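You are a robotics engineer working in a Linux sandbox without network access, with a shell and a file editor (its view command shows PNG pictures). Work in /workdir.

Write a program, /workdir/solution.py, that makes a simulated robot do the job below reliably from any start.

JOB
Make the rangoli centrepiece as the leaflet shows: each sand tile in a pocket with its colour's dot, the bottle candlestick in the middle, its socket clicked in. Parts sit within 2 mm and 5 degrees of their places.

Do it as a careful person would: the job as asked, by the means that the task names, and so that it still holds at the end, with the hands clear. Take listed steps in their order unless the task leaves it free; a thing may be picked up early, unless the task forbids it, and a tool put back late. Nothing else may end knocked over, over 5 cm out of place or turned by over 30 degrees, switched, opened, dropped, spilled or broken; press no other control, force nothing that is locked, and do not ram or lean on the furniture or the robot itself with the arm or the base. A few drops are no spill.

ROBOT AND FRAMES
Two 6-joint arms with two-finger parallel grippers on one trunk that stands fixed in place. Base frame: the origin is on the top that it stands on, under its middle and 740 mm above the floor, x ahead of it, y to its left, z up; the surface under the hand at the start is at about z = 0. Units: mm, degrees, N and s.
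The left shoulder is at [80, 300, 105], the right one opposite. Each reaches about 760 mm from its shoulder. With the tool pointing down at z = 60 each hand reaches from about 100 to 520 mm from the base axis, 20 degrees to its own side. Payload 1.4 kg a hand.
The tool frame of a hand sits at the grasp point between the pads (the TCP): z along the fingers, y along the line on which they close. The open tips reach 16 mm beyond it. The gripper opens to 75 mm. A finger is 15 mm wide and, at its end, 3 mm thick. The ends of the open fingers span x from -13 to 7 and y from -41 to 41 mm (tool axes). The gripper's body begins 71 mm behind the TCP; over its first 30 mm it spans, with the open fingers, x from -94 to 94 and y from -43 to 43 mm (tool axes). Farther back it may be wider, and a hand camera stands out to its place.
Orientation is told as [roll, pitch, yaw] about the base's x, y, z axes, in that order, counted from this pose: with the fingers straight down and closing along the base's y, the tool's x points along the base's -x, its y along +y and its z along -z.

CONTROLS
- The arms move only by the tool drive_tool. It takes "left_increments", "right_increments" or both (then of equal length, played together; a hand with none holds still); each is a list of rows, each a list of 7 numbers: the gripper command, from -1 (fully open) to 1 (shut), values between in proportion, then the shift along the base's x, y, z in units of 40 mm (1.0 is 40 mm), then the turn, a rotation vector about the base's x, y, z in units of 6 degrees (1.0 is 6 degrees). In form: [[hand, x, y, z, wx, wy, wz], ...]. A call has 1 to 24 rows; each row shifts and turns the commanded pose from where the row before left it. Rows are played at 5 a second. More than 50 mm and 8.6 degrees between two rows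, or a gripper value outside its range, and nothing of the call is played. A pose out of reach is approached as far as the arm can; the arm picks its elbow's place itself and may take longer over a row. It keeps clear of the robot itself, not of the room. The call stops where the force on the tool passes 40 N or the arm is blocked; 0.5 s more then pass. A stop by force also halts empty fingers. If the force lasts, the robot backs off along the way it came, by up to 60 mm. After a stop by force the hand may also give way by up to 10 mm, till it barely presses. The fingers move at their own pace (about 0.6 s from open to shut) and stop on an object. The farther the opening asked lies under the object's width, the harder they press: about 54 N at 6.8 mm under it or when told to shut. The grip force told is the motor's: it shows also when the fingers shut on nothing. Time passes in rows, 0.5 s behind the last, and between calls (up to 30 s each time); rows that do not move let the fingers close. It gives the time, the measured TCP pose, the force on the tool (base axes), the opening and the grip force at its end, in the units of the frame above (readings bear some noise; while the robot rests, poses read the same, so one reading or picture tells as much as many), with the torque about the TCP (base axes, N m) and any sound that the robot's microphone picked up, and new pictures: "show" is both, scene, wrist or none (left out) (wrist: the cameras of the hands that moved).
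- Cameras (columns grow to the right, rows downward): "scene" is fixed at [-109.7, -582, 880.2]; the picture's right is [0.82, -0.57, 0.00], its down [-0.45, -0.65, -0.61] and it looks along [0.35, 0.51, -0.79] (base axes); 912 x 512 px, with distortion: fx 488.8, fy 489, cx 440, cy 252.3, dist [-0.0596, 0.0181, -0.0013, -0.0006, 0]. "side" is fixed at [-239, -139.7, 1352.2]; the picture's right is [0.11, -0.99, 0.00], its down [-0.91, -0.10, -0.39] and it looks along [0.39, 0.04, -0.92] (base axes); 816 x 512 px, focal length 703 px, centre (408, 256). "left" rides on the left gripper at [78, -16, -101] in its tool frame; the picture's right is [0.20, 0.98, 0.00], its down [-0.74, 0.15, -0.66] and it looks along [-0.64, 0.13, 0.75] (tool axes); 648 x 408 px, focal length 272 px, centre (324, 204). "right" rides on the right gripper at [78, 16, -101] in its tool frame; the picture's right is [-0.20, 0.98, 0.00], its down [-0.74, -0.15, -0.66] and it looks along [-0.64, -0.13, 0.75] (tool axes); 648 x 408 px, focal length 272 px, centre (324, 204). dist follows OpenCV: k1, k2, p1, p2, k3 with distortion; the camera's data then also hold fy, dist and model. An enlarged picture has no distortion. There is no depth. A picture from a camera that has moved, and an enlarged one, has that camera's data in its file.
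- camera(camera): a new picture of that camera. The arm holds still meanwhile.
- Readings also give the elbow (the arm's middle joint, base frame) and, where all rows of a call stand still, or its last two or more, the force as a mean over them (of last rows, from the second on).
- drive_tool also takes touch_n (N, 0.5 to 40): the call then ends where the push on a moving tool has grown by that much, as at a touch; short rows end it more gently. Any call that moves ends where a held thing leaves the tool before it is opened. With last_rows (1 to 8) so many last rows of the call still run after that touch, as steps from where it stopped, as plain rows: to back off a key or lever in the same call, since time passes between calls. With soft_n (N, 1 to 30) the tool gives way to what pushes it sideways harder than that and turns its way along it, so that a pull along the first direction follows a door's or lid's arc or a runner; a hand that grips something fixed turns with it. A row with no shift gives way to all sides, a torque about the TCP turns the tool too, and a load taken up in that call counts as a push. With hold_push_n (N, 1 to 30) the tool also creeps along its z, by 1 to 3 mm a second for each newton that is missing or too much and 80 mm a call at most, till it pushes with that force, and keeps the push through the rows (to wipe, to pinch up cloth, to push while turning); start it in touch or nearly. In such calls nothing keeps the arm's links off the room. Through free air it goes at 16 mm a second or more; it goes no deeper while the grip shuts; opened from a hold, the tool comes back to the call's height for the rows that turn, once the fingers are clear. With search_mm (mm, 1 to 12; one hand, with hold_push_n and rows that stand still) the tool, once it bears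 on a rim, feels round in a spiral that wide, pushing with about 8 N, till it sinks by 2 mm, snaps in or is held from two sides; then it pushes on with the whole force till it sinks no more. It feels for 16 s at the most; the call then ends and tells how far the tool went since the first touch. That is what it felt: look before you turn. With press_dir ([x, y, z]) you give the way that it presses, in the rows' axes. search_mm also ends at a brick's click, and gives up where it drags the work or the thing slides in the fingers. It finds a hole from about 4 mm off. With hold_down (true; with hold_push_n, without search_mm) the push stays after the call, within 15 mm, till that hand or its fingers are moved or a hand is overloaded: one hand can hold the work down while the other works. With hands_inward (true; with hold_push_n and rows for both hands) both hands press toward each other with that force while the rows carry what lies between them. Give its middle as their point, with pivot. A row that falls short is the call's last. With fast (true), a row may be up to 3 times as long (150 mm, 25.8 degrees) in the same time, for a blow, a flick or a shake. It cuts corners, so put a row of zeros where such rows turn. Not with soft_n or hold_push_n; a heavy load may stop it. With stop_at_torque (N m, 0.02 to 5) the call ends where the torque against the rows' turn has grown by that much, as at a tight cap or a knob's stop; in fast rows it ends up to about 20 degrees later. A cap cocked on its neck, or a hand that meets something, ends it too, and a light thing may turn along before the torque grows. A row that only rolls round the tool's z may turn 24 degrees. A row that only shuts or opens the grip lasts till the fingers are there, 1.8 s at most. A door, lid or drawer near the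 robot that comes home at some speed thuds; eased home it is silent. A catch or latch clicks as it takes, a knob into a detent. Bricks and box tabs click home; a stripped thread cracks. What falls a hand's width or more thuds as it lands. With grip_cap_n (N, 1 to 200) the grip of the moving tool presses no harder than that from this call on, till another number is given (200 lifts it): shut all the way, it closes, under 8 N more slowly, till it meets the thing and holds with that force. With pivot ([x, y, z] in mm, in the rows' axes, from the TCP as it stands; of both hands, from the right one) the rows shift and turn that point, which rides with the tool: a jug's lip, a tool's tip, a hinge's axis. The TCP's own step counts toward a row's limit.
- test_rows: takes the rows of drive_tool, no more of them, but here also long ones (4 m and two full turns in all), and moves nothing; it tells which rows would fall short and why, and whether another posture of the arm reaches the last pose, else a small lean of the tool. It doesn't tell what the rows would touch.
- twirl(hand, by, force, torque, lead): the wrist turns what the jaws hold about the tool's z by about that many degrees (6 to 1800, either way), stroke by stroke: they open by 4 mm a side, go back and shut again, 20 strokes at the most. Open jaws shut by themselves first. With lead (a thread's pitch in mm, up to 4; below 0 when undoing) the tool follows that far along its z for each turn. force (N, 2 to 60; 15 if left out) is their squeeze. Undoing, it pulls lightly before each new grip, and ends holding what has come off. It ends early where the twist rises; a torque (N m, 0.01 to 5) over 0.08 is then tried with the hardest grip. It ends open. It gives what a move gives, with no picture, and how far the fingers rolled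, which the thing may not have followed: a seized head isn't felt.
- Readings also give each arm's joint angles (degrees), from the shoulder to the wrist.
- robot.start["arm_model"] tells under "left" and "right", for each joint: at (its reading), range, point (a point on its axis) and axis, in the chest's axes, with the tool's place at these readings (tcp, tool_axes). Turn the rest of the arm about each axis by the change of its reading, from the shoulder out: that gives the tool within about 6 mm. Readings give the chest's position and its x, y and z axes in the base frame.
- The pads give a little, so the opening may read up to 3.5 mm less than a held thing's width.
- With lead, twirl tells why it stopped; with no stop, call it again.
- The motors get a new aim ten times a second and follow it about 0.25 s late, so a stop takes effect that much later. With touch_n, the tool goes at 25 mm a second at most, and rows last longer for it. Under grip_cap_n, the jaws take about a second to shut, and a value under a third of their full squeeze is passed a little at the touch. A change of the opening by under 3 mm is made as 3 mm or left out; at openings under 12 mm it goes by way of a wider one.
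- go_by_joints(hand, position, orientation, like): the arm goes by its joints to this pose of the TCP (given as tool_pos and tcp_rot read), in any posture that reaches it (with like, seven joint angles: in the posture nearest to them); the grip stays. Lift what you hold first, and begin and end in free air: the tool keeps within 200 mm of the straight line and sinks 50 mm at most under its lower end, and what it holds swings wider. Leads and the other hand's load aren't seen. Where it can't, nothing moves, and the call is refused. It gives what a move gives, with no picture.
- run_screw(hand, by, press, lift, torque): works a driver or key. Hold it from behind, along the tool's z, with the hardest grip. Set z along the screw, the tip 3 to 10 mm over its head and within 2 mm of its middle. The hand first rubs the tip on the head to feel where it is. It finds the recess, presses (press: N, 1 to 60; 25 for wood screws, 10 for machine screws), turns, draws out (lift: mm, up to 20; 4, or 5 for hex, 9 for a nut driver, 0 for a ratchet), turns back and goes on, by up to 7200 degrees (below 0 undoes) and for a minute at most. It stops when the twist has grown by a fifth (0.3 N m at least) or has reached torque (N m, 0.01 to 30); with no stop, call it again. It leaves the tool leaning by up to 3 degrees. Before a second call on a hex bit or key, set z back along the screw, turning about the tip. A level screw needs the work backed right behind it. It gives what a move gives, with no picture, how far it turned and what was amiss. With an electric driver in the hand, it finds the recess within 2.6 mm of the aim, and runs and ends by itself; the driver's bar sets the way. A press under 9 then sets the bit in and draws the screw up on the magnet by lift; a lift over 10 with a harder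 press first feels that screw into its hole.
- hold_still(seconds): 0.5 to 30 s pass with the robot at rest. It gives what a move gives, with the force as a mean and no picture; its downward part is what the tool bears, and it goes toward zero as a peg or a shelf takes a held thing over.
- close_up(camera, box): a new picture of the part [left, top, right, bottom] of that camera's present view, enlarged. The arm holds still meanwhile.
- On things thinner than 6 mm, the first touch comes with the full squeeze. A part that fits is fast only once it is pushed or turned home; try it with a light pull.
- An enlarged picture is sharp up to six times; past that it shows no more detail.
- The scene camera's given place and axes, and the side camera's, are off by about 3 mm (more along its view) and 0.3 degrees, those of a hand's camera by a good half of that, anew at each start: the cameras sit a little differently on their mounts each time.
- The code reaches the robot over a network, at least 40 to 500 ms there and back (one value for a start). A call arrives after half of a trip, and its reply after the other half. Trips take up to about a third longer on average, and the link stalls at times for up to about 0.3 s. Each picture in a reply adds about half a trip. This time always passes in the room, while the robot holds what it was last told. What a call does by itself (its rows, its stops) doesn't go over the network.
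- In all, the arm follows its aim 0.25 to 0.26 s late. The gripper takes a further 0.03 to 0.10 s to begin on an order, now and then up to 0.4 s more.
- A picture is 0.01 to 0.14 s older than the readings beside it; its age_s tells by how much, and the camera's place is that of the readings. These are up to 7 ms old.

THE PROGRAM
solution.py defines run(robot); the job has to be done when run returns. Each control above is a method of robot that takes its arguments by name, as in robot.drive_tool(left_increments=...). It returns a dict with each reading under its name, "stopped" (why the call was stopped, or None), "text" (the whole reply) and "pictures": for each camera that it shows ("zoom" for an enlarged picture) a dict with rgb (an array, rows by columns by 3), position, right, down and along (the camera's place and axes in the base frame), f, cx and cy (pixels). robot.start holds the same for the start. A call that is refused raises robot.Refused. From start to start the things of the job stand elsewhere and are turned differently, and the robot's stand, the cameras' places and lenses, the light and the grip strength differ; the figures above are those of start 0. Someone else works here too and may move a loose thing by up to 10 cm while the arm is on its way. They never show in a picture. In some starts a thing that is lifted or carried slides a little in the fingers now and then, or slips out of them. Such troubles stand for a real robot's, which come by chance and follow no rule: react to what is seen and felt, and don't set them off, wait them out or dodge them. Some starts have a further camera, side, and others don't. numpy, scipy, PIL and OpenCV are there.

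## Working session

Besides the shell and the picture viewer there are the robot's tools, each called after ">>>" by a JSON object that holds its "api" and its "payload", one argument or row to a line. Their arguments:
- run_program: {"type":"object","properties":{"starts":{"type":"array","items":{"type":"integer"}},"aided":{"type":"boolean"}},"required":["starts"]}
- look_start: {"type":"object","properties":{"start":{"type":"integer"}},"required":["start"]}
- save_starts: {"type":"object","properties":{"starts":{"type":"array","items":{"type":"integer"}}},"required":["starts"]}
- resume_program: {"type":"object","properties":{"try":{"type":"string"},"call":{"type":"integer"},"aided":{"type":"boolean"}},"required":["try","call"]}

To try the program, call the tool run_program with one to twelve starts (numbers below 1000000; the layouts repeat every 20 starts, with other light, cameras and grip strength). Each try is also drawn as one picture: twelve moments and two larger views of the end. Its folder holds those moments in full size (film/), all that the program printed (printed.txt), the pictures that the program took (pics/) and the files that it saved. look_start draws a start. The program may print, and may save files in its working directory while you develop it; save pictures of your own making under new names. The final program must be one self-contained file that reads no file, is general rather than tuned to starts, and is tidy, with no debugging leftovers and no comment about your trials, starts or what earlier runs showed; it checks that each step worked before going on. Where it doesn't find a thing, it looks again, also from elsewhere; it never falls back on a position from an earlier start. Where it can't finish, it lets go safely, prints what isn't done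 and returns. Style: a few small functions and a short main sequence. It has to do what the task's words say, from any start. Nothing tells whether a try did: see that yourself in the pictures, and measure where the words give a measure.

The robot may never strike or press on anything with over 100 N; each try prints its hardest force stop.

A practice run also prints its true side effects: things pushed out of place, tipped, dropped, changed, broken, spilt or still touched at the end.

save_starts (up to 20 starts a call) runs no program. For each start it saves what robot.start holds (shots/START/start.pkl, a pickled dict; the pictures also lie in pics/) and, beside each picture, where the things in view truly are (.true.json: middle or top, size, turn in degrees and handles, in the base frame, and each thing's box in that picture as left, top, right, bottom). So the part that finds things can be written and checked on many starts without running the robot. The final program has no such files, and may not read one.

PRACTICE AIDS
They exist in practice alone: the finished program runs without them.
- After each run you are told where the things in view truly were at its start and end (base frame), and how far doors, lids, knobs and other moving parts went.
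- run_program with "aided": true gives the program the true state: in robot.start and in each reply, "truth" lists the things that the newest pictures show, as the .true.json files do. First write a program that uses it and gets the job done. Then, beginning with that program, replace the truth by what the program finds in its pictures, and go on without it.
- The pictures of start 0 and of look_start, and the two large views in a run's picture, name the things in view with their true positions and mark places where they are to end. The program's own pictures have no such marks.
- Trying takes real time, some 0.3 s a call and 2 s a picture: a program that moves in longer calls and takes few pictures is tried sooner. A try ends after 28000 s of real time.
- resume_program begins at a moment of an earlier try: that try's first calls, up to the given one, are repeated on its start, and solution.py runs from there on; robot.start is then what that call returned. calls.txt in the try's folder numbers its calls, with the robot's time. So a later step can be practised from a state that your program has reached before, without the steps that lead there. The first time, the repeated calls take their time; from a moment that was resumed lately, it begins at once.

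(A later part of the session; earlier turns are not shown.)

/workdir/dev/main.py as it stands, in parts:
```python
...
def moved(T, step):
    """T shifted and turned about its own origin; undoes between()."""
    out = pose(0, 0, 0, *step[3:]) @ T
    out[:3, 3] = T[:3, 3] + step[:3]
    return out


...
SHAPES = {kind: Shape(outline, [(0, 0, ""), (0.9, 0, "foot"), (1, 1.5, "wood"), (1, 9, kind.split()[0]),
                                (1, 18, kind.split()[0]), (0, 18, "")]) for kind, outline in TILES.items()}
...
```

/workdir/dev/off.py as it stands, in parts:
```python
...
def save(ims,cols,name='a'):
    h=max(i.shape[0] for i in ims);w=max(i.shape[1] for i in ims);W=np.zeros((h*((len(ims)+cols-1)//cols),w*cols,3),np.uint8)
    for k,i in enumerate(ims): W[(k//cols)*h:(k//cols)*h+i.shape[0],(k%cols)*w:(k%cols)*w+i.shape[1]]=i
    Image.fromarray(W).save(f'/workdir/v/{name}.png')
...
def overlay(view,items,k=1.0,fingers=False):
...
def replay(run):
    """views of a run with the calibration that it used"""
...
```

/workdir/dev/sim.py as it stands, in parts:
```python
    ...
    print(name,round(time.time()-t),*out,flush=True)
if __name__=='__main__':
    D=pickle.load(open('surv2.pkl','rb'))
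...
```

>>> {"api": "run_program", "payload": {
  "starts": [0,1,2,4,5,6,7,9,10,11,12,13]
}}

```text
start 0: the program ran to its end; ended at 1090 s after 585 calls; force stops 4, the hardest at 47 N; side effects: none; picture: runs/012_start0/film.png
truly, at the start (base frame, mm): rangoli slate middle [241.0, -96.0, 10.0], turned 93.0 degrees; red petal tile middle [257.0, 219.0, 15.0], turned -8.0 degrees; yellow petal tile middle [336.0, 154.0, 15.0], turned 28.0 degrees; red petal tile middle [441.0, 219.0, 15.0], turned 9.0 degrees; yellow petal tile middle [288.0, 96.0, 15.0], turned -10.0 degrees; red petal tile middle [320.0, 281.0, 15.0], turned -29.0 degrees; yellow petal tile middle [441.0, 103.0, 15.0], turned -8.0 degrees; blue diamond tile middle [362.0, 92.0, 15.0], turned 179.0 degrees; white diamond tile middle [189.0, 199.0, 9.0], turned 113.0 degrees; blue diamond tile middle [441.0, 161.0, 15.0], turned 6.0 degrees; white diamond tile middle [257.0, 161.0, 15.0], turned 3.0 degrees; blue diamond tile middle [179.0, 269.0, 9.0], turned -105.0 degrees; white diamond tile middle [419.0, 271.0, 15.0], turned -8.0 degrees; striped stubby bottle middle [344.0, -362.0, 81.0], turned -106.0 degrees; orange neck ring middle [471.0, -424.0, 6.0], turned -1.0 degrees; drip dish middle [224.0, -480.0, 12.0], turned 138.0 degrees
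truly, at the end (base frame, mm): rangoli slate middle [241.0, -96.0, 10.0], turned 93.0 degrees; red petal tile middle [273.0, -34.0, 23.0], turned 64.0 degrees; yellow petal tile middle [311.0, -92.0, 23.0], turned 3.0 degrees; red petal tile middle [280.0, -155.0, 23.0], turned -57.0 degrees; yellow petal tile middle [203.0, -38.0, 23.0], turned 123.0 degrees; red petal tile middle [172.0, -100.0, 23.0], turned -177.0 degrees; yellow petal tile middle [209.0, -159.0, 23.0], turned -117.0 degrees; blue diamond tile middle [162.0, -149.0, 23.0], turned 34.0 degrees; white diamond tile middle [156.0, -53.0, 23.0], turned 153.0 degrees; blue diamond tile middle [236.0, -2.0, 23.0], turned -87.0 degrees; white diamond tile middle [320.0, -44.0, 23.0], turned 33.0 degrees; blue diamond tile middle [326.0, -140.0, 23.0], turned 153.0 degrees; white diamond tile middle [246.0, -192.0, 23.0], turned -87.0 degrees; striped stubby bottle middle [241.0, -96.0, 89.0], turned -35.0 degrees; orange neck ring middle [240.0, -96.0, 128.0], turned 46.0 degrees; drip dish middle [241.0, -96.0, 174.0], turned -157.0 degrees

start 1: the program ran to its end; ended at 1214 s after 724 calls; force stops 0; side effects: none; picture: runs/012_start1/film.png
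truly, at the start (base frame, mm): rangoli slate middle [244.0, -106.0, 10.0], turned 88.0 degrees; red petal tile middle [180.0, 122.0, 9.0], turned -98.0 degrees; yellow petal tile middle [349.0, 161.0, 15.0], turned 172.0 degrees; red petal tile middle [441.0, 219.0, 15.0], turned 9.0 degrees; yellow petal tile middle [266.0, 115.0, 15.0], turned 127.0 degrees; red petal tile middle [349.0, 277.0, 15.0], turned 9.0 degrees; yellow petal tile middle [412.0, 92.0, 15.0], turned -124.0 degrees; blue diamond tile middle [339.0, 78.0, 15.0], turned -173.0 degrees; white diamond tile middle [257.0, 277.0, 15.0], turned 6.0 degrees; blue diamond tile middle [470.0, 7.0, 9.0], turned 100.0 degrees; white diamond tile middle [194.0, 193.0, 9.0], turned 60.0 degrees; blue diamond tile middle [349.0, 219.0, 15.0], turned 6.0 degrees; white diamond tile middle [441.0, 277.0, 15.0], turned -4.0 degrees; striped stubby bottle middle [497.0, -390.0, 75.0], turned -123.0 degrees; orange neck ring middle [266.0, -357.0, 12.0], turned 23.0 degrees; drip dish middle [230.0, -464.0, 12.0], turned -165.0 degrees
truly, at the end (base frame, mm): rangoli slate middle [244.0, -106.0, 10.0], turned 88.0 degrees; red petal tile middle [276.0, -168.0, 23.0], turned -62.0 degrees; yellow petal tile middle [206.0, -165.0, 23.0], turned -122.0 degrees; red petal tile middle [174.0, -104.0, 23.0], turned 178.0 degrees; yellow petal tile middle [211.0, -44.0, 23.0], turned 118.0 degrees; red petal tile middle [281.0, -46.0, 23.0], turned 57.0 degrees; yellow petal tile middle [314.0, -109.0, 23.0], turned -2.0 degrees; blue diamond tile middle [160.0, -150.0, 23.0], turned -151.0 degrees; white diamond tile middle [328.0, -62.0, 23.0], turned 28.0 degrees; blue diamond tile middle [325.0, -157.0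, 23.0], turned 148.0 degrees; white diamond tile middle [241.0, -201.0, 23.0], turned -92.0 degrees; blue diamond tile middle [247.0, -11.0, 23.0], turned -92.0 degrees; white diamond tile middle [164.0, -56.0, 23.0], turned -32.0 degrees; striped stubby bottle middle [244.0, -106.0, 89.0], turned -64.0 degrees; orange neck ring middle [245.0, -106.0, 128.0], turned 113.0 degrees; drip dish middle [245.0, -106.0, 174.0], turned -128.0 degrees

start 2: the program ran to its end; ended at 1298 s after 630 calls; force stops 0; side effects: none; picture: runs/012_start2/film.png
truly, at the start (base frame, mm): rangoli slate middle [369.0, -57.0, 10.0], turned 85.0 degrees; red petal tile middle [264.0, 263.0, 15.0], turned -8.0 degrees; yellow petal tile middle [356.0, 204.0, 15.0], turned 172.0 degrees; red petal tile middle [448.0, 261.0, 15.0], turned 9.0 degrees; yellow petal tile middle [264.0, 147.0, 15.0], turned 176.0 degrees; red petal tile middle [357.0, 320.0, 15.0], turned 9.0 degrees; yellow petal tile middle [448.0, 145.0, 15.0], turned -8.0 degrees; blue diamond tile middle [194.0, 65.0, 9.0], turned 86.0 degrees; white diamond tile middle [265.0, 321.0, 15.0], turned 6.0 degrees; blue diamond tile middle [448.0, 203.0, 15.0], turned 6.0 degrees; white diamond tile middle [201.0, 177.0, 9.0], turned 119.0 degrees; blue diamond tile middle [356.0, 262.0, 15.0], turned 6.0 degrees; white diamond tile middle [449.0, 319.0, 15.0], turned -4.0 degrees; striped stubby bottle middle [425.0, -291.0, 81.0], turned -90.0 degrees; orange neck ring middle [324.0, -277.0, 12.0], turned -21.0 degrees; drip dish middle [304.0, -401.0, 12.0], turned -90.0 degrees
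truly, at the end (base frame, mm): rangoli slate middle [369.0, -57.0, 10.0], turned 85.0 degrees; red petal tile middle [409.0, 1.0, 23.0], turned 55.0 degrees; yellow petal tile middle [340.0, 7.0, 23.0], turned 115.0 degrees; red petal tile middle [399.0, -121.0, 23.0], turned -65.0 degrees; yellow petal tile middle [328.0, -114.0, 23.0], turned -125.0 degrees; red petal tile middle [299.0, -50.0, 23.0], turned 175.0 degrees; yellow petal tile middle [439.0, -63.0, 23.0], turned -5.0 degrees; blue diamond tile middle [377.0, 38.0, 23.0], turned 85.0 degrees; white diamond tile middle [455.0, -17.0, 23.0], turned 24.0 degrees; blue diamond tile middle [447.0, -112.0, 23.0], turned -35.0 degrees; white diamond tile middle [360.0, -152.0, 23.0], turned 85.0 degrees; blue diamond tile middle [283.0, -97.0, 23.0], turned -155.0 degrees; white diamond tile middle [292.0, -3.0, 23.0], turned -35.0 degrees; striped stubby bottle middle [369.0, -56.0, 89.0], turned -41.0 degrees; orange neck ring middle [370.0, -56.0, 128.0], turned -26.0 degrees; drip dish middle [370.0, -56.0, 174.0], turned -110.0 degrees

start 4: the program ran to its end; ended at 850 s after 461 calls; force stops 2, the hardest at 40 N; side effects: none; picture: runs/012_start4/film.png
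truly, at the start (base frame, mm): rangoli slate middle [269.0, -104.0, 10.0], turned -86.0 degrees; red petal tile middle [257.0, 214.0, 15.0], turned -4.0 degrees; yellow petal tile middle [353.0, 162.0, 15.0], turned 176.0 degrees; red petal tile middle [441.0, 226.0, 15.0], turned 13.0 degrees; yellow petal tile middle [265.0, 98.0, 15.0], turned 180.0 degrees; red petal tile middle [345.0, 278.0, 15.0], turned 13.0 degrees; yellow petal tile middle [448.0, 110.0, 15.0], turned -4.0 degrees; blue diamond tile middle [357.0, 104.0, 15.0], turned 7.0 degrees; white diamond tile middle [253.0, 272.0, 15.0], turned 10.0 degrees; blue diamond tile middle [515.0, 279.0, 9.0], turned 58.0 degrees; white diamond tile middle [261.0, 156.0, 15.0], turned 7.0 degrees; blue diamond tile middle [349.0, 220.0, 15.0], turned 10.0 degrees; white diamond tile middle [437.0, 284.0, 15.0], turned 0.0 degrees; striped stubby bottle middle [498.0, -389.0, 75.0], turned 41.0 degrees; orange neck ring middle [371.0, -342.0, 12.0], turned 1.0 degrees; drip dish middle [335.0, -439.0, 12.0], turned 38.0 degrees
truly, at the end (base frame, mm): rangoli slate middle [269.0, -104.0, 10.0], turned -86.0 degrees; red petal tile middle [238.0, -166.0, 23.0], turned -116.0 degrees; yellow petal tile middle [200.0, -108.0, 23.0], turned -176.0 degrees; red petal tile middle [339.0, -99.0, 23.0], turned 3.0 degrees; yellow petal tile middle [300.0, -41.0, 23.0], turned 64.0 degrees; red petal tile middle [230.0, -45.0, 23.0], turned 124.0 degrees; yellow petal tile middle [308.0, -162.0, 23.0], turned -56.0 degrees; blue diamond tile middle [348.0, -51.0, 23.0], turned 34.0 degrees; white diamond tile middle [190.0, -156.0, 23.0], turned -146.0 degrees; blue diamond tile middle [515.0, 279.0, 9.0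], turned 58.0 degrees; white diamond tile middle [263.0, -9.0, 23.0], turned -86.0 degrees; blue diamond tile middle [184.0, -62.0, 23.0], turned -27.0 degrees; white diamond tile middle [354.0, -145.0, 23.0], turned -26.0 degrees; striped stubby bottle middle [498.0, -389.0, 75.0], turned 41.0 degrees; orange neck ring middle [371.0, -342.0, 12.0], turned 1.0 degrees; drip dish middle [335.0, -439.0, 12.0], turned 38.0 degrees
Not finished: no arm can bring a blue diamond to its place ['blue diamond', 'bottle', 'ring', 'socket', 'dish', 'candle']

start 5: the program ran to its end; ended at 651 s after 355 calls; force stops 0; side effects: none; picture: runs/012_start5/film.png
truly, at the start (base frame, mm): rangoli slate middle [342.0, -46.0, 10.0], turned -90.0 degrees; red petal tile middle [257.0, 269.0, 15.0], turned -8.0 degrees; yellow petal tile middle [265.0, 332.0, 15.0], turned 83.0 degrees; red petal tile middle [458.0, 308.0, 15.0], turned -54.0 degrees; yellow petal tile middle [257.0, 153.0, 15.0], turned 176.0 degrees; red petal tile middle [363.0, 325.0, 15.0], turned 99.0 degrees; yellow petal tile middle [441.0, 153.0, 15.0], turned -8.0 degrees; blue diamond tile middle [349.0, 153.0, 15.0], turned 3.0 degrees; white diamond tile middle [191.0, 231.0, 9.0], turned -122.0 degrees; blue diamond tile middle [441.0, 211.0, 15.0], turned 6.0 degrees; white diamond tile middle [175.0, 166.0, 9.0], turned -76.0 degrees; blue diamond tile middle [349.0, 269.0, 15.0], turned 6.0 degrees; white diamond tile middle [519.0, 199.0, 9.0], turned 91.0 degrees; striped stubby bottle middle [345.0, -267.0, 81.0], turned -71.0 degrees; orange neck ring middle [228.0, -316.0, 12.0], turned 61.0 degrees; drip dish middle [277.0, -422.0, 12.0], turned 138.0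 degrees
truly, at the end (base frame, mm): rangoli slate middle [342.0, -46.0, 10.0], turned -90.0 degrees; red petal tile middle [306.0, -106.0, 23.0], turned -120.0 degrees; yellow petal tile middle [377.0, 15.0, 23.0], turned 60.0 degrees; red petal tile middle [411.0, -45.0, 23.0], turned 0.0 degrees; yellow petal tile middle [272.0, -45.0, 23.0], turned -180.0 degrees; red petal tile middle [307.0, 15.0, 23.0], turned 120.0 degrees; yellow petal tile middle [377.0, -106.0, 23.0], turned -60.0 degrees; blue diamond tile middle [424.0, 2.0, 23.0], turned 30.0 degrees; white diamond tile middle [424.0, -93.0, 23.0], turned 149.0 degrees; blue diamond tile middle [342.0, -141.0, 23.0], turned -90.0 degrees; white diamond tile middle [342.0, 50.0, 23.0], turned -90.0 degrees; blue diamond tile middle [260.0, 2.0, 23.0], turned -30.0 degrees; white diamond tile middle [519.0, 199.0, 9.0], turned 91.0 degrees; striped stubby bottle middle [345.0, -267.0, 81.0], turned -71.0 degrees; orange neck ring middle [228.0, -316.0, 12.0], turned 61.0 degrees; drip dish middle [277.0, -422.0, 12.0], turned 138.0 degrees
Not finished: no arm can bring a white diamond to its place ['white diamond', 'bottle', 'ring', 'socket', 'dish', 'candle']

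start 6: the program ran to its end; ended at 1545 s after 894 calls; force stops 0; side effects: none; picture: runs/012_start6/film.png
truly, at the start (base frame, mm): rangoli slate middle [288.0, -57.0, 10.0], turned -96.0 degrees; red petal tile middle [259.0, 264.0, 15.0], turned -10.0 degrees; yellow petal tile middle [338.0, 190.0, 15.0], turned 6.0 degrees; red petal tile middle [443.0, 258.0, 15.0], turned 7.0 degrees; yellow petal tile middle [255.0, 148.0, 15.0], turned 174.0 degrees; red petal tile middle [353.0, 319.0, 15.0], turned 7.0 degrees; yellow petal tile middle [457.0, 124.0, 15.0], turned 6.0 degrees; blue diamond tile middle [332.0, 128.0, 15.0], turned 148.0 degrees; white diamond tile middle [261.0, 322.0, 15.0], turned 4.0 degrees; blue diamond tile middle [441.0, 200.0, 15.0], turned 4.0 degrees; white diamond tile middle [257.0, 206.0, 15.0], turned 1.0 degrees; blue diamond tile middle [351.0, 261.0, 15.0], turned 4.0 degrees; white diamond tile middle [445.0, 316.0, 15.0], turned -6.0 degrees; striped stubby bottle middle [341.0, -342.0, 81.0], turned 90.0 degrees; orange neck ring middle [245.0, -301.0, 12.0], turned -33.0 degrees; drip dish middle [473.0, -371.0, 6.0], turned 128.0 degrees
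truly, at the end (base frame, mm): rangoli slate middle [288.0, -57.0, 10.0], turned -96.0 degrees; red petal tile middle [259.0, 7.0, 23.0], turned 114.0 degrees; yellow petal tile middle [317.0, -121.0, 23.0], turned -66.0 degrees; red petal tile middle [248.0, -114.0, 23.0], turned -125.0 degrees; yellow petal tile middle [329.0, -1.0, 23.0], turned 55.0 degrees; red petal tile middle [358.0, -64.0, 23.0], turned -6.0 degrees; yellow petal tile middle [219.0, -50.0, 23.0], turned 174.0 degrees; blue diamond tile middle [279.0, -152.0, 23.0], turned 84.0 degrees; white diamond tile middle [202.0, -96.0, 23.0], turned -156.0 degrees; blue diamond tile middle [375.0, -18.0, 23.0], turned 25.0 degrees; white diamond tile middle [298.0, 37.0, 23.0], turned -96.0 degrees; blue diamond tile middle [211.0, -2.0, 23.0], turned -35.0 degrees; white diamond tile middle [365.0, -113.0, 23.0], turned -36.0 degrees; striped stubby bottle middle [289.0, -58.0, 89.0], turned 160.0 degrees; orange neck ring middle [289.0, -58.0, 128.0], turned 49.0 degrees; drip dish middle [289.0, -58.0, 174.0], turned -163.0 degrees
Not finished: the candle does not sit right ['candle']

start 7: the program ran to its end; ended at 1200 s after 657 calls; force stops 0; side effects: none; picture: runs/012_start7/film.png
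truly, at the start (base frame, mm): rangoli slate middle [322.0, -228.0, 10.0], turned -89.0 degrees; red petal tile middle [257.0, 119.0, 15.0], turned -8.0 degrees; yellow petal tile middle [349.0, 61.0, 15.0], turned 172.0 degrees; red petal tile middle [441.0, 119.0, 15.0], turned 9.0 degrees; yellow petal tile middle [238.0, -19.0, 15.0], turned 174.0 degrees; red petal tile middle [349.0, 177.0, 15.0], turned 9.0 degrees; yellow petal tile middle [441.0, 3.0, 15.0], turned -8.0 degrees; blue diamond tile middle [349.0, 3.0, 15.0], turned 3.0 degrees; white diamond tile middle [257.0, 177.0, 15.0], turned 6.0 degrees; blue diamond tile middle [486.0, -75.0, 9.0], turned 133.0 degrees; white diamond tile middle [264.0, 36.0, 15.0], turned 120.0 degrees; blue diamond tile middle [349.0, 119.0, 15.0], turned 6.0 degrees; white diamond tile middle [441.0, 177.0, 15.0], turned -4.0 degrees; striped stubby bottle middle [516.0, -509.0, 75.0], turned -118.0 degrees; orange neck ring middle [233.0, -486.0, 12.0], turned 133.0 degrees; drip dish middle [250.0, -586.0, 12.0], turned -92.0 degrees
truly, at the end (base frame, mm): rangoli slate middle [322.0, -228.0, 10.0], turned -89.0 degrees; red petal tile middle [288.0, -289.0, 23.0], turned -120.0 degrees; yellow petal tile middle [356.0, -167.0, 23.0], turned 60.0 degrees; red petal tile middle [392.0, -227.0, 23.0], turned 1.0 degrees; yellow petal tile middle [252.0, -229.0, 23.0], turned -179.0 degrees; red petal tile middle [286.0, -168.0, 23.0], turned 120.0 degrees; yellow petal tile middle [357.0, -288.0, 23.0], turned -59.0 degrees; blue diamond tile middle [403.0, -180.0, 23.0], turned 31.0 degrees; white diamond tile middle [405.0, -275.0, 23.0], turned -29.0 degrees; blue diamond tile middle [323.0, -323.0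, 23.0], turned 91.0 degrees; white diamond tile middle [240.0, -276.0, 23.0], turned 31.0 degrees; blue diamond tile middle [239.0, -182.0, 23.0], turned -29.0 degrees; white diamond tile middle [320.0, -134.0, 23.0], turned -89.0 degrees; striped stubby bottle middle [322.0, -228.0, 89.0], turned -83.0 degrees; orange neck ring middle [323.0, -228.0, 128.0], turned 165.0 degrees; drip dish middle [323.0, -228.0, 174.0], turned -61.0 degrees

start 9: the program ran to its end; ended at 960 s after 560 calls; force stops 0; side effects: none; picture: runs/012_start9/film.png
truly, at the start (base frame, mm): rangoli slate middle [290.0, -115.0, 10.0], turned -87.0 degrees; red petal tile middle [238.0, 224.0, 15.0], turned -22.0 degrees; yellow petal tile middle [349.0, 161.0, 15.0], turned 172.0 degrees; red petal tile middle [467.0, 212.0, 15.0], turned 136.0 degrees; yellow petal tile middle [257.0, 103.0, 15.0], turned 176.0 degrees; red petal tile middle [349.0, 277.0, 15.0], turned 9.0 degrees; yellow petal tile middle [430.0, 96.0, 15.0], turned 35.0 degrees; blue diamond tile middle [349.0, 103.0, 15.0], turned 3.0 degrees; white diamond tile middle [257.0, 277.0, 15.0], turned 6.0 degrees; blue diamond tile middle [471.0, -2.0, 9.0], turned 147.0 degrees; white diamond tile middle [257.0, 161.0, 15.0], turned 3.0 degrees; blue diamond tile middle [321.0, 216.0, 15.0], turned 54.0 degrees; white diamond tile middle [441.0, 277.0, 15.0], turned -4.0 degrees; striped stubby bottle middle [387.0, -409.0, 81.0], turned -28.0 degrees; orange neck ring middle [223.0, -379.0, 12.0], turned -26.0 degrees; drip dish middle [294.0, -480.0, 12.0], turned -179.0 degrees
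truly, at the end (base frame, mm): rangoli slate middle [290.0, -115.0, 10.0], turned -87.0 degrees; red petal tile middle [258.0, -177.0, 23.0], turned -117.0 degrees; yellow petal tile middle [328.0, -174.0, 23.0], turned -57.0 degrees; red petal tile middle [252.0, -56.0, 23.0], turned 123.0 degrees; yellow petal tile middle [220.0, -118.0, 23.0], turned -177.0 degrees; red petal tile middle [360.0, -111.0, 23.0], turned 3.0 degrees; yellow petal tile middle [322.0, -52.0, 23.0], turned 63.0 degrees; blue diamond tile middle [370.0, -63.0, 23.0], turned 33.0 degrees; white diamond tile middle [210.0, -167.0, 23.0], turned -147.0 degrees; blue diamond tile middle [295.0, -209.0, 23.0], turned 93.0 degrees; white diamond tile middle [375.0, -158.0, 23.0], turned -27.0 degrees; blue diamond tile middle [206.0, -71.0, 23.0], turned -28.0 degrees; white diamond tile middle [285.0, -20.0, 23.0], turned -87.0 degrees; striped stubby bottle middle [290.0, -114.0, 89.0], turned 26.0 degrees; orange neck ring middle [290.0, -115.0, 128.0], turned -6.0 degrees; drip dish middle [291.0, -115.0, 174.0], turned -84.0 degrees

start 10: the program ran to its end; ended at 1397 s after 794 calls; force stops 0; side effects: none; picture: runs/012_start10/film.png
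truly, at the start (base frame, mm): rangoli slate middle [266.0, -120.0, 10.0], turned 4.0 degrees; red petal tile middle [263.0, 264.0, 15.0], turned -45.0 degrees; yellow petal tile middle [321.0, 169.0, 15.0], turned 19.0 degrees; red petal tile middle [454.0, -6.0, 9.0], turned 34.0 degrees; yellow petal tile middle [257.0, 103.0, 15.0], turned 176.0 degrees; red petal tile middle [349.0, 277.0, 15.0], turned 9.0 degrees; yellow petal tile middle [418.0, 97.0, 15.0], turned 135.0 degrees; blue diamond tile middle [317.0, 93.0, 15.0], turned 102.0 degrees; white diamond tile middle [478.0, 212.0, 15.0], turned 132.0 degrees; blue diamond tile middle [441.0, 161.0, 15.0], turned 6.0 degrees; white diamond tile middle [190.0, 248.0, 9.0], turned 93.0 degrees; blue diamond tile middle [349.0, 219.0, 15.0], turned 6.0 degrees; white diamond tile middle [441.0, 277.0, 15.0], turned -4.0 degrees; striped stubby bottle middle [369.0, -364.0, 81.0], turned -99.0 degrees; orange neck ring middle [222.0, -322.0, 12.0], turned -93.0 degrees; drip dish middle [306.0, -472.0, 12.0], turned 90.0 degrees
truly, at the end (base frame, mm): rangoli slate middle [266.0, -120.0, 10.0], turned 4.0 degrees; red petal tile middle [330.0, -150.0, 23.0], turned -26.0 degrees; yellow petal tile middle [325.0, -80.0, 23.0], turned 34.0 degrees; red petal tile middle [262.0, -49.0, 23.0], turned 94.0 degrees; yellow petal tile middle [271.0, -189.0, 23.0], turned -86.0 degrees; red petal tile middle [209.0, -159.0, 23.0], turned -146.0 degrees; yellow petal tile middle [204.0, -89.0, 23.0], turned 154.0 degrees; blue diamond tile middle [361.0, -113.0, 23.0], turned 4.0 degrees; white diamond tile middle [308.0, -35.0, 23.0], turned 64.0 degrees; blue diamond tile middle [225.0, -205.0, 23.0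], turned -116.0 degrees; white diamond tile middle [320.0, -198.0, 23.0], turned 124.0 degrees; blue diamond tile middle [214.0, -41.0, 23.0], turned -56.0 degrees; white diamond tile middle [172.0, -126.0, 23.0], turned -176.0 degrees; striped stubby bottle middle [267.0, -119.0, 89.0], turned -60.0 degrees; orange neck ring middle [267.0, -120.0, 128.0], turned -130.0 degrees; drip dish middle [268.0, -120.0, 174.0], turned 174.0 degrees
Not finished: the candle is not where it was ['candle']

start 11: the program ran to its end; ended at 1122 s after 531 calls; force stops 0; side effects: none; picture: runs/012_start11/film.png
truly, at the start (base frame, mm): rangoli slate middle [227.0, -99.0, 10.0], turned -91.0 degrees; red petal tile middle [215.0, 222.0, 15.0], turned -10.0 degrees; yellow petal tile middle [305.0, 161.0, 15.0], turned 170.0 degrees; red petal tile middle [399.0, 215.0, 15.0], turned 7.0 degrees; yellow petal tile middle [217.0, 128.0, 15.0], turned 47.0 degrees; red petal tile middle [309.0, 277.0, 15.0], turned 7.0 degrees; yellow petal tile middle [422.0, 81.0, 15.0], turned 11.0 degrees; blue diamond tile middle [332.0, 108.0, 15.0], turned 33.0 degrees; white diamond tile middle [217.0, 280.0, 15.0], turned 4.0 degrees; blue diamond tile middle [371.0, 167.0, 15.0], turned -163.0 degrees; white diamond tile middle [141.0, 170.0, 9.0], turned -96.0 degrees; blue diamond tile middle [307.0, 219.0, 15.0], turned 4.0 degrees; white diamond tile middle [401.0, 273.0, 15.0], turned -6.0 degrees; striped stubby bottle middle [309.0, -346.0, 81.0], turned -91.0 degrees; orange neck ring middle [157.0, -345.0, 12.0], turned 165.0 degrees; drip dish middle [232.0, -476.0, 12.0], turned 52.0 degrees
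truly, at the end (base frame, mm): rangoli slate middle [227.0, -99.0, 10.0], turned -91.0 degrees; red petal tile middle [193.0, -38.0, 23.0], turned 119.0 degrees; yellow petal tile middle [264.0, -40.0, 23.0], turned 59.0 degrees; red petal tile middle [191.0, -159.0, 23.0], turned -121.0 degrees; yellow petal tile middle [157.0, -98.0, 23.0], turned 178.0 degrees; red petal tile middle [297.0, -101.0, 23.0], turned -2.0 degrees; yellow petal tile middle [261.0, -161.0, 23.0], turned -61.0 degrees; blue diamond tile middle [146.0, -50.0, 23.0], turned 149.0 degrees; white diamond tile middle [229.0, -4.0, 23.0], turned -91.0 degrees; blue diamond tile middle [310.0, -54.0, 23.0], turned -151.0 degrees; white diamond tile middle [144.0, -145.0, 23.0], turned -151.0 degrees; blue diamond tile middle [225.0, -194.0, 23.0], turned -91.0 degrees; white diamond tile middle [308.0, -149.0, 23.0], turned 149.0 degrees; striped stubby bottle middle [227.0, -100.0, 89.0], turned -35.0 degrees; orange neck ring middle [157.0, -345.0, 12.0], turned 165.0 degrees; drip dish middle [232.0, -476.0, 12.0], turned 52.0 degrees
Not finished: no arm can bring a ring to its place ['ring', 'socket', 'dish', 'candle']

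start 12: the program ran to its end; ended at 1124 s after 590 calls; force stops 1, the hardest at 43 N; side effects: none; picture: runs/012_start12/film.png
truly, at the start (base frame, mm): rangoli slate middle [275.0, -105.0, 10.0], turned -90.0 degrees; red petal tile middle [298.0, 202.0, 15.0], turned -136.0 degrees; yellow petal tile middle [149.0, 3.0, 9.0], turned -108.0 degrees; red petal tile middle [372.0, 223.0, 15.0], turned -99.0 degrees; yellow petal tile middle [237.0, 94.0, 15.0], turned 136.0 degrees; red petal tile middle [303.0, 283.0, 15.0], turned 8.0 degrees; yellow petal tile middle [392.0, 108.0, 15.0], turned -9.0 degrees; blue diamond tile middle [305.0, 99.0, 15.0], turned 30.0 degrees; white diamond tile middle [443.0, 19.0, 9.0], turned 27.0 degrees; blue diamond tile middle [430.0, 174.0, 15.0], turned -52.0 degrees; white diamond tile middle [428.0, 231.0, 15.0], turned -143.0 degrees; blue diamond tile middle [223.0, 163.0, 15.0], turned 131.0 degrees; white diamond tile middle [438.0, 285.0, 15.0], turned -92.0 degrees; striped stubby bottle middle [304.0, -336.0, 81.0], turned -84.0 degrees; orange neck ring middle [435.0, -312.0, 6.0], turned 157.0 degrees; drip dish middle [222.0, -459.0, 12.0], turned 99.0 degrees
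truly, at the end (base frame, mm): rangoli slate middle [275.0, -105.0, 10.0], turned -90.0 degrees; red petal tile middle [240.0, -44.0, 23.0], turned 120.0 degrees; yellow petal tile middle [310.0, -166.0, 23.0], turned -61.0 degrees; red petal tile middle [240.0, -165.0, 23.0], turned -120.0 degrees; yellow petal tile middle [205.0, -105.0, 23.0], turned 180.0 degrees; red petal tile middle [346.0, -105.0, 23.0], turned 0.0 degrees; yellow petal tile middle [310.0, -45.0, 23.0], turned 60.0 degrees; blue diamond tile middle [358.0, -57.0, 23.0], turned -150.0 degrees; white diamond tile middle [275.0, -9.0, 23.0], turned 90.0 degrees; blue diamond tile middle [275.0, -200.0, 23.0], turned -89.0 degrees; white diamond tile middle [357.0, -153.0, 23.0], turned -30.0 degrees; blue diamond tile middle [193.0, -57.0, 23.0], turned 149.0 degrees; white diamond tile middle [439.0, 284.0, 15.0], turned -92.0 degrees; striped stubby bottle middle [304.0, -336.0, 81.0], turned -84.0 degrees; orange neck ring middle [435.0, -312.0, 6.0], turned 157.0 degrees; drip dish middle [222.0, -459.0, 12.0], turned 99.0 degrees
Not finished: no arm can bring a white diamond to its place ['white diamond', 'bottle', 'ring', 'socket', 'dish', 'candle']

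start 13: the program ran to its end; ended at 1264 s after 704 calls; force stops 1, the hardest at 40 N; side effects: none; picture: runs/012_start13/film.png
truly, at the start (base frame, mm): rangoli slate middle [300.0, -73.0, 10.0], turned -87.0 degrees; red petal tile middle [257.0, 269.0, 15.0], turned -8.0 degrees; yellow petal tile middle [349.0, 211.0, 15.0], turned 172.0 degrees; red petal tile middle [441.0, 269.0, 15.0], turned 9.0 degrees; yellow petal tile middle [257.0, 153.0, 15.0], turned 176.0 degrees; red petal tile middle [349.0, 327.0, 15.0], turned 9.0 degrees; yellow petal tile middle [441.0, 153.0, 15.0], turned -8.0 degrees; blue diamond tile middle [326.0, 127.0, 15.0], turned 154.0 degrees; white diamond tile middle [257.0, 327.0, 15.0], turned 6.0 degrees; blue diamond tile middle [441.0, 211.0, 15.0], turned 6.0 degrees; white diamond tile middle [190.0, 247.0, 9.0], turned 45.0 degrees; blue diamond tile middle [349.0, 269.0, 15.0], turned 6.0 degrees; white diamond tile middle [441.0, 327.0, 15.0], turned -4.0 degrees; striped stubby bottle middle [385.0, -275.0, 81.0], turned -90.0 degrees; orange neck ring middle [319.0, -254.0, 12.0], turned 174.0 degrees; drip dish middle [241.0, -305.0, 12.0], turned -150.0 degrees
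truly, at the end (base frame, mm): rangoli slate middle [300.0, -73.0, 10.0], turned -87.0 degrees; red petal tile middle [268.0, -135.0, 23.0], turned -117.0 degrees; yellow petal tile middle [332.0, -11.0, 23.0], turned 63.0 degrees; red petal tile middle [262.0, -14.0, 23.0], turned 123.0 degrees; yellow petal tile middle [231.0, -76.0, 23.0], turned -177.0 degrees; red petal tile middle [371.0, -69.0, 23.0], turned 3.0 degrees; yellow petal tile middle [339.0, -132.0, 23.0], turned -57.0 degrees; blue diamond tile middle [305.0, -167.0, 23.0], turned -87.0 degrees; white diamond tile middle [295.0, 21.0, 23.0], turned -87.0 degrees; blue diamond tile middle [216.0, -30.0, 23.0], turned -27.0 degrees; white diamond tile middle [220.0, -124.0, 23.0], turned -147.0 degrees; blue diamond tile middle [380.0, -21.0, 23.0], turned 33.0 degrees; white diamond tile middle [385.0, -116.0, 23.0], turned -27.0 degrees; striped stubby bottle middle [301.0, -73.0, 89.0], turned -37.0 degrees; orange neck ring middle [301.0, -73.0, 128.0], turned 153.0 degrees; drip dish middle [301.0, -72.0, 174.0], turned -72.0 degrees
```

```bash
cd /workdir/runs; for s in 0 1 2 4 5 6 7 9 10 11 12 13; do echo "== $s"; grep -E "TROUBLE|SLIP|SLATE|gone|cal |aside|cpu" 012_start$s/notes.txt | cut -c1-105 | awk '{k=$0; sub(/^\[[0-9]+\] /,"",k); if(k!=p) print; p=k}' | head -16; done
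```

```text
== 0
[64] cal 18 1.4 [0.8, 1.2, 1.6, 1.7]
[92] cal 28 1.4 [1.0, 1.1, 1.6, 1.8]
[376] TROUBLE the left arm was stopped: stopped in row 2 (left hand): the force on the tool passed its li
[379] TROUBLE the left arm was stopped: stopped in row 8 (left hand): the force on the tool passed its li
[381] TROUBLE the left arm was stopped: stopped in row 23 (left hand): the force on the tool passed its l
[387] TROUBLE the left arm was stopped: stopped in row 2 (left hand): the force on the tool passed its li
[396] TROUBLE the left arm does not get to its place
[576] TROUBLE there is no clear way for the right arm
[585] cpu 82.08166548
== 1
[67] cal 16 1.7 [0.6, 0.9, 1.2, 1.2]
[94] cal 26 2.1 [1.2, 1.2, 1.3, 1.8]
[171] TROUBLE the red petal does not sit right
[182] TROUBLE the fingers missed the red petal
[338] TROUBLE the yellow petal does not go into its place
[416] TROUBLE the white diamond does not sit right
[689] TROUBLE the candle does not sit right
[724] cpu 86.951972419
== 2
[66] cal 13 2.0 [0.7, 0.7, 0.7, 1.2]
[95] cal 23 2.1 [1.1, 1.1, 1.2, 2.0]
[457] TROUBLE the white diamond does not sit right
[461] TROUBLE the white diamond is not where it was
[630] cpu 69.700668186
== 4
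[67] cal 17 1.9 [0.7, 1.0, 1.0, 1.6]
[95] cal 27 1.9 [1.1, 1.1, 1.4, 1.8]
[403] TROUBLE the left arm was stopped: stopped in row 1 (left hand): the force on the tool passed its li
[412] TROUBLE the left arm does not get to its place
[414] TROUBLE the left arm was stopped: stopped in row 3 (left hand): the force on the tool passed its li
[457] TROUBLE no arm can bring a blue diamond to its place
[461] cpu 74.102557463
== 5
[65] cal 13 1.6 [0.5, 0.5, 0.7, 0.9]
[95] cal 23 2.5 [1.1, 1.2, 1.4, 1.4]
[125] gone yellow petal [255, 153, 7]
[125] TROUBLE something has been moved
[352] TROUBLE no arm can bring a white diamond to its place
[355] cpu 69.985103293
== 6
[65] cal 15 1.6 [0.7, 0.7, 1.1, 1.3]
[93] cal 25 1.8 [1.0, 1.2, 1.3, 1.7]
[154] TROUBLE the red petal does not sit right
[167] TROUBLE the fingers missed the red petal
[320] MOVE yellow petal left [453, 115, 7] -> aside [148, 64, 0] 13.7 3 [-22, 40, 70, 61, -2, -28] [-67, 
[363] TROUBLE the yellow petal does not sit right
[378] TROUBLE the fingers missed the yellow petal
[430] TROUBLE the white diamond does not sit right
[555] TROUBLE the fingers missed the white diamond
[630] TROUBLE the white diamond is not where it was
[643] TROUBLE the fingers missed the white diamond
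[649] gone white diamond [194, -101, 20]
[649] TROUBLE something has been moved
[654] TROUBLE the white diamond is not where it was
[681] TROUBLE the white diamond does not sit right
[694] TROUBLE the fingers missed the white diamond
== 7
[66] cal 15 1.6 [2.1, 2.3, 3.0, 3.8]
[93] cal 25 1.5 [1.7, 2.0, 2.0, 8.8]
[116] TROUBLE the yellow petal does not sit right
[124] TROUBLE the fingers missed the yellow petal
[147] TROUBLE the yellow petal does not sit right
[333] TROUBLE the white diamond does not sit right
[657] cpu 76.353738425
== 9
[67] cal 16 1.8 [1.2, 1.5, 1.9, 2.3]
[95] cal 26 1.8 [1.8, 2.1, 2.3, 4.5]
[120] TROUBLE the yellow petal does not sit right
[520] TROUBLE the candle is not where it was
[560] cpu 72.117560505
== 10
[65] cal 16 1.7 [0.8, 1.0, 1.2, 2.0]
[93] cal 26 1.6 [1.3, 1.4, 2.0, 3.3]
[143] TROUBLE the yellow petal does not sit right
[254] TROUBLE the fingers missed the yellow petal
[438] TROUBLE the white diamond does not go into its place
[504] TROUBLE the white diamond does not sit right
[622] TROUBLE the candle is not where it was
[794] cpu 99.945341589
== 11
[69] cal 16 1.4 [0.7, 0.8, 0.8, 1.0]
[96] cal 26 1.6 [1.0, 1.1, 1.1, 1.2]
[314] TROUBLE the white diamond has not stayed where it was put
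[329] TROUBLE the fingers missed the white diamond
[451] TROUBLE there is no clear way for the left arm
[467] TROUBLE the left arm does not get to its place
[528] TROUBLE no arm can bring a ring to its place
[531] cpu 85.856409539
== 12
[68] cal 15 1.4 [0.9, 0.9, 1.0, 1.1]
[97] cal 25 1.9 [1.1, 1.2, 1.2, 1.2]
[200] TROUBLE the yellow petal does not sit right
[268] TROUBLE the fingers missed the yellow petal
[293] TROUBLE the yellow petal does not sit right
[301] TROUBLE the fingers missed the yellow petal
[329] TROUBLE the yellow petal does not sit right
[343] TROUBLE the fingers missed the yellow petal
[498] TROUBLE the white diamond does not go into its place
[556] TROUBLE the fingers missed the white diamond
[587] TROUBLE no arm can bring a white diamond to its place
[590] cpu 81.949185671
== 13
[65] cal 16 1.4 [0.9, 1.3, 1.4, 2.0]
[91] cal 26 1.6 [1.2, 1.3, 1.3, 2.5]
[103] gone white diamond [389, 233, 6]
[103] TROUBLE something has been moved
[280] TROUBLE the blue diamond does not sit right
[358] TROUBLE the left arm was stopped: stopped in row 1 (left hand): the force on the tool passed its li
[446] TROUBLE the fingers missed the blue diamond
[478] TROUBLE the blue diamond does not sit right
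[507] TROUBLE the white diamond is not where it was
[704] cpu 88.712267131
```

```bash
cd /workdir/runs; p(){ echo "== $1"; awk -v a=$2 -v b=$3 '{n=substr($1,2)+0; if(n>=a&&n<=b) print}' 012_start$1/notes.txt | cut -c1-130; }; p 7 93 150; p 12 180 305 | tail -42
```

```text
== 7
[93] cal 25 1.5 [1.7, 2.0, 2.0, 8.8]
[93] slate [332.98, -218.96, 20.0, 0.0, 0.0, 2.03]
[93] parts [('bottle', [534, -494, 0], 14, 0.93), ('dish', [268, -577, 7], 2, 0.91), ('ring', [250, -479, 6], 0, 0.97), ('yellow p
[93] MOVE yellow petal right [245, -13, 6] -> home [263, -221, 14] 6.0 9 [50, 23, 99, 61, 1, 54] [17, 0, 125, 58, 1, 14]
[96]  at [0.06, 1.19, -0.08, 0.22, -0.04, -0.61] 0.96
[100]  grasp [-0.12, 0.55, -0.36, 0.03, 0.09, -0.07]
[101]  width 28.6
[104]  held [-0.11, 0.27, 0.34, -0.3, 0.01, -0.35] 0.88
[105]  slate [0.25, 0.04, -0.21, 0.04, 0.0, -0.01]
[110]  over [0.01, -0.37, 9.39, 0.04, -0.02, -0.02]
[111]  down [-0.15, -0.47, -0.88, 0.05, -0.13, -0.02] [3.3, 1.4, 11.8] 
[116]  at [-7.37, 1.06, 8.64, 3.36, 3.68, 1.1] 0.8
[116] TROUBLE the yellow petal does not sit right
[116] MOVE yellow petal right [256, -220, 22] -> home [370, -278, 14] 5.9 9 [15, 1, 123, 62, -3, 11] [10, 9, 116, 59, 1, -113]
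[119]  at [-0.45, -0.1, 1.49, 2.01, 0.68, 0.66] 0.79
[121]  grasp [0.02, 0.08, -0.28, 0.15, 0.13, 0.1]
[122]  width 0.0
[124] TROUBLE the fingers missed the yellow petal
[124] search ['yellow petal'] [255, -220, 24]
[127] MOVE yellow petal right [262, -219, 21] -> home [263, -221, 14] 5.7 9 [17, 0, 124, 60, 1, 17] [17, 0, 125, 58, 1, 14]
[131]  at [-0.29, -2.15, -6.0, -0.07, 0.43, 1.31] 0.98
[133]  grasp [-0.16, 0.03, -0.46, -0.13, 0.15, -0.01]
[134]  width 28.6
[137]  held [-1.41, -0.03, 1.18, -0.36, -0.5, -0.2] 0.9
[138]  slate [0.22, -0.01, -0.07, 0.03, 0.09, -0.04]
[141]  over [-0.11, 0.28, 8.73, 0.06, -0.29, 0.14]
[142]  down [0.09, 0.09, -1.05, 0.15, -0.3, 0.14] [4.4, 2.2, 10.8] 
[147]  at [-3.86, 0.06, 4.1, -4.21, 0.08, -0.81] 0.78
[147] TROUBLE the yellow petal does not sit right
[147] MOVE red petal right [261, 127, 6] -> home [300, -281, 14] 6.0 9 [68, 46, 62, 75, 1, -106] [10, 2, 123, 58, 1, -52]
[200] TROUBLE the yellow petal does not sit right
[200] MOVE red petal left [305, 282, 6] -> home [339, -108, 14] 6.4 4 [-3, -9, 134, 36, -2, -13] [-55, 49, 53, 67, -13, -56]
[203]  at [-1.53, -0.59, -0.23, -0.13, -0.44, -0.4] 0.97
[206]  grasp [0.11, -0.4, 0.49, -0.48, -0.1, 0.15]
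[207]  width 28.4
[210]  held [0.39, -0.82, -0.4, 0.79, -0.4, -0.4] 0.85
[211]  slate [0.17, 0.3, -0.61, 0.02, -0.13, 0.14]
[219]  over [-0.17, 0.58, 8.94, -0.01, -0.0, 0.11]
[220]  down [-0.08, 0.04, -0.67, -0.1, -0.1, 0.08] [4.2, -6.7, 6.7] 
[225]  at [-1.04, -0.87, 0.38, -0.13, -0.3, -0.09] 0.96
[225] MOVE red petal left [371, 220, 6] -> home [233, -167, 14] 6.9 4 [-10, 14, 109, 58, 23, 87] [-67, 50, 52, 67, 19, 49]
[228]  at [1.16, 0.52, -0.99, -0.27, 0.14, 0.05] 0.97
[235]  grasp [-0.59, -0.49, -0.21, 0.07, -0.27, -0.01]
[236]  width 28.4
[239]  held [-0.15, -0.64, -0.19, 0.09, -0.2, 0.13] 0.99
[240]  slate [2.06, 1.07, -0.48, -0.09, -0.06, 0.14]
[248]  over [0.16, 0.57, 9.19, -0.08, -0.01, -0.03]
[249]  down [-0.85, 0.57, -0.56, -0.13, 0.12, -0.0] [1.6, -4.3, 5.6] 
[254]  at [-0.08, 0.19, 0.01, -0.31, 0.14, -0.08] 1.0
[254] MOVE yellow petal right [195, -108, 24] -> home [199, -106, 14] 6.8 9 [55, -8, 128, 51, 8, 58] [48, 1, 123, 54, 0, 51]
[259]  at [-2.6, 1.36, 1.14, -4.32, -2.4, -3.5] 0.69
[265]  grasp [-0.56, -0.11, -0.48, -0.05, -0.12, -0.09]
[266]  width 0.0
[268] TROUBLE the fingers missed the yellow petal
[268] search ['yellow petal'] [192, -106, 25]
[270] MOVE yellow petal right [198, -109, 20] -> home [199, -106, 14] 6.0 9 [48, 0, 123, 55, 0, 52] [48, 1, 123, 54, 0, 51]
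[273]  at [-0.91, 3.54, -4.87, -0.71, 1.26, 1.22] 0.96
[280]  grasp [0.03, -0.29, -0.26, -0.18, -0.07, 0.09]
[281]  width 28.4
[284]  held [-0.71, 0.19, 0.42, -0.3, 0.84, -0.49] 0.88
[285]  slate [0.16, 0.17, 0.16, 0.06, 0.01, -0.1]
[287]  over [-0.29, -0.27, 9.32, -0.19, 0.05, 0.22]
[288]  down [-1.4, 0.62, -0.62, -0.01, 0.01, -0.08] [3.4, 2.3, 15.9] 
[293]  at [-7.66, 1.75, 7.99, 2.01, 2.59, 1.62] 0.81
[293] TROUBLE the yellow petal does not sit right
[293] MOVE yellow petal right [192, -104, 22] -> home [199, -106, 14] 6.2 9 [47, 0, 122, 55, -4, 48] [48, 1, 123, 54, 0, 51]
[296]  at [1.87, -0.11, 2.71, -3.89, -8.4, -0.86] 0.76
[298]  grasp [0.27, -0.41, 0.25, -0.3, -0.04, 0.03]
[299]  width 0.0
[301] TROUBLE the fingers missed the yellow petal
[301] search ['yellow petal'] [194, -104, 25]
[303] MOVE yellow petal right [195, -106, 20] -> home [199, -106, 14] 6.0 9 [48, 0, 123, 55, 0, 52] [48, 1, 123, 54, 0, 51]
```

```bash
cd /workdir/dev; cat > t24.py <<'E'
from off import *
import re
def cases(run):
    """(kind, n wide, n zoom, 'after'/'before', expected pose guess)"""
    L,V,b=replay(run);out=[];kind=None;stage=None
    for l in open(f'../runs/{run}/notes.txt'):
        m=re.match(r'\[(\d+)\] +(\w+) (.*)',l)
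        if not m: continue
        n=int(m[1])
        if m[2]=='MOVE':
            kind=re.match(r'(.*?) (left|right) ',m[3])[1];a,g=[np.array(eval(x)) for x in re.findall(r'\[.*?\]',m[3])[:2]];stage='before';home='home' in l
        if m[2]=='down': stage='after'
        if m[2]=='at' and stage=='after' and home:
            P=min(b.places,key=lambda p:norm((b.slate@p.T)[:3,3]-g))
            ns=[n] if V[n].f<300 else [n-1,n]
            out.append(SimpleNamespace(kind=kind,views=[V[k] for k in ns],T=b.slate@P.T,n=n,run=run,logged=m[3],b=b))
    return out
if __name__=='__main__':
    ims=[]
    for run,ns in [('012_start7',(116,333)),('012_start12',(293,)),('012_start6',(154,)),('012_start13',(280,)),('012_start11',(314,))]:
        for c in cases(run):
            if c.n in ns:
                T=c.T;v=c.views[-1];print(run,c.n,c.logged)
                d=np.array(eval(c.logged[:c.logged.index(']')+1]))
                ims.append(overlay(v,[(SHAPES[c.kind],moved(T,d))],620/v.rgb.shape[1]))
    save(ims,3)
E
python t24.py
```

```text
012_start7 116 [-7.37, 1.06, 8.64, 3.36, 3.68, 1.1] 0.8
012_start7 333 [-3.07, 4.41, 5.64, 5.67, -3.14, 1.24] 0.89
012_start12 293 [-7.66, 1.75, 7.99, 2.01, 2.59, 1.62] 0.81
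012_start6 154 [-6.51, 1.72, 6.91, 5.21, -2.59, -0.21] 0.77
012_start13 280 [-0.83, -1.79, 0.5, 0.25, -4.37, -1.9] 0.85
012_start11 314 [0.98, -0.84, -1.4, -4.95, -3.41, 0.44] 0.53
```

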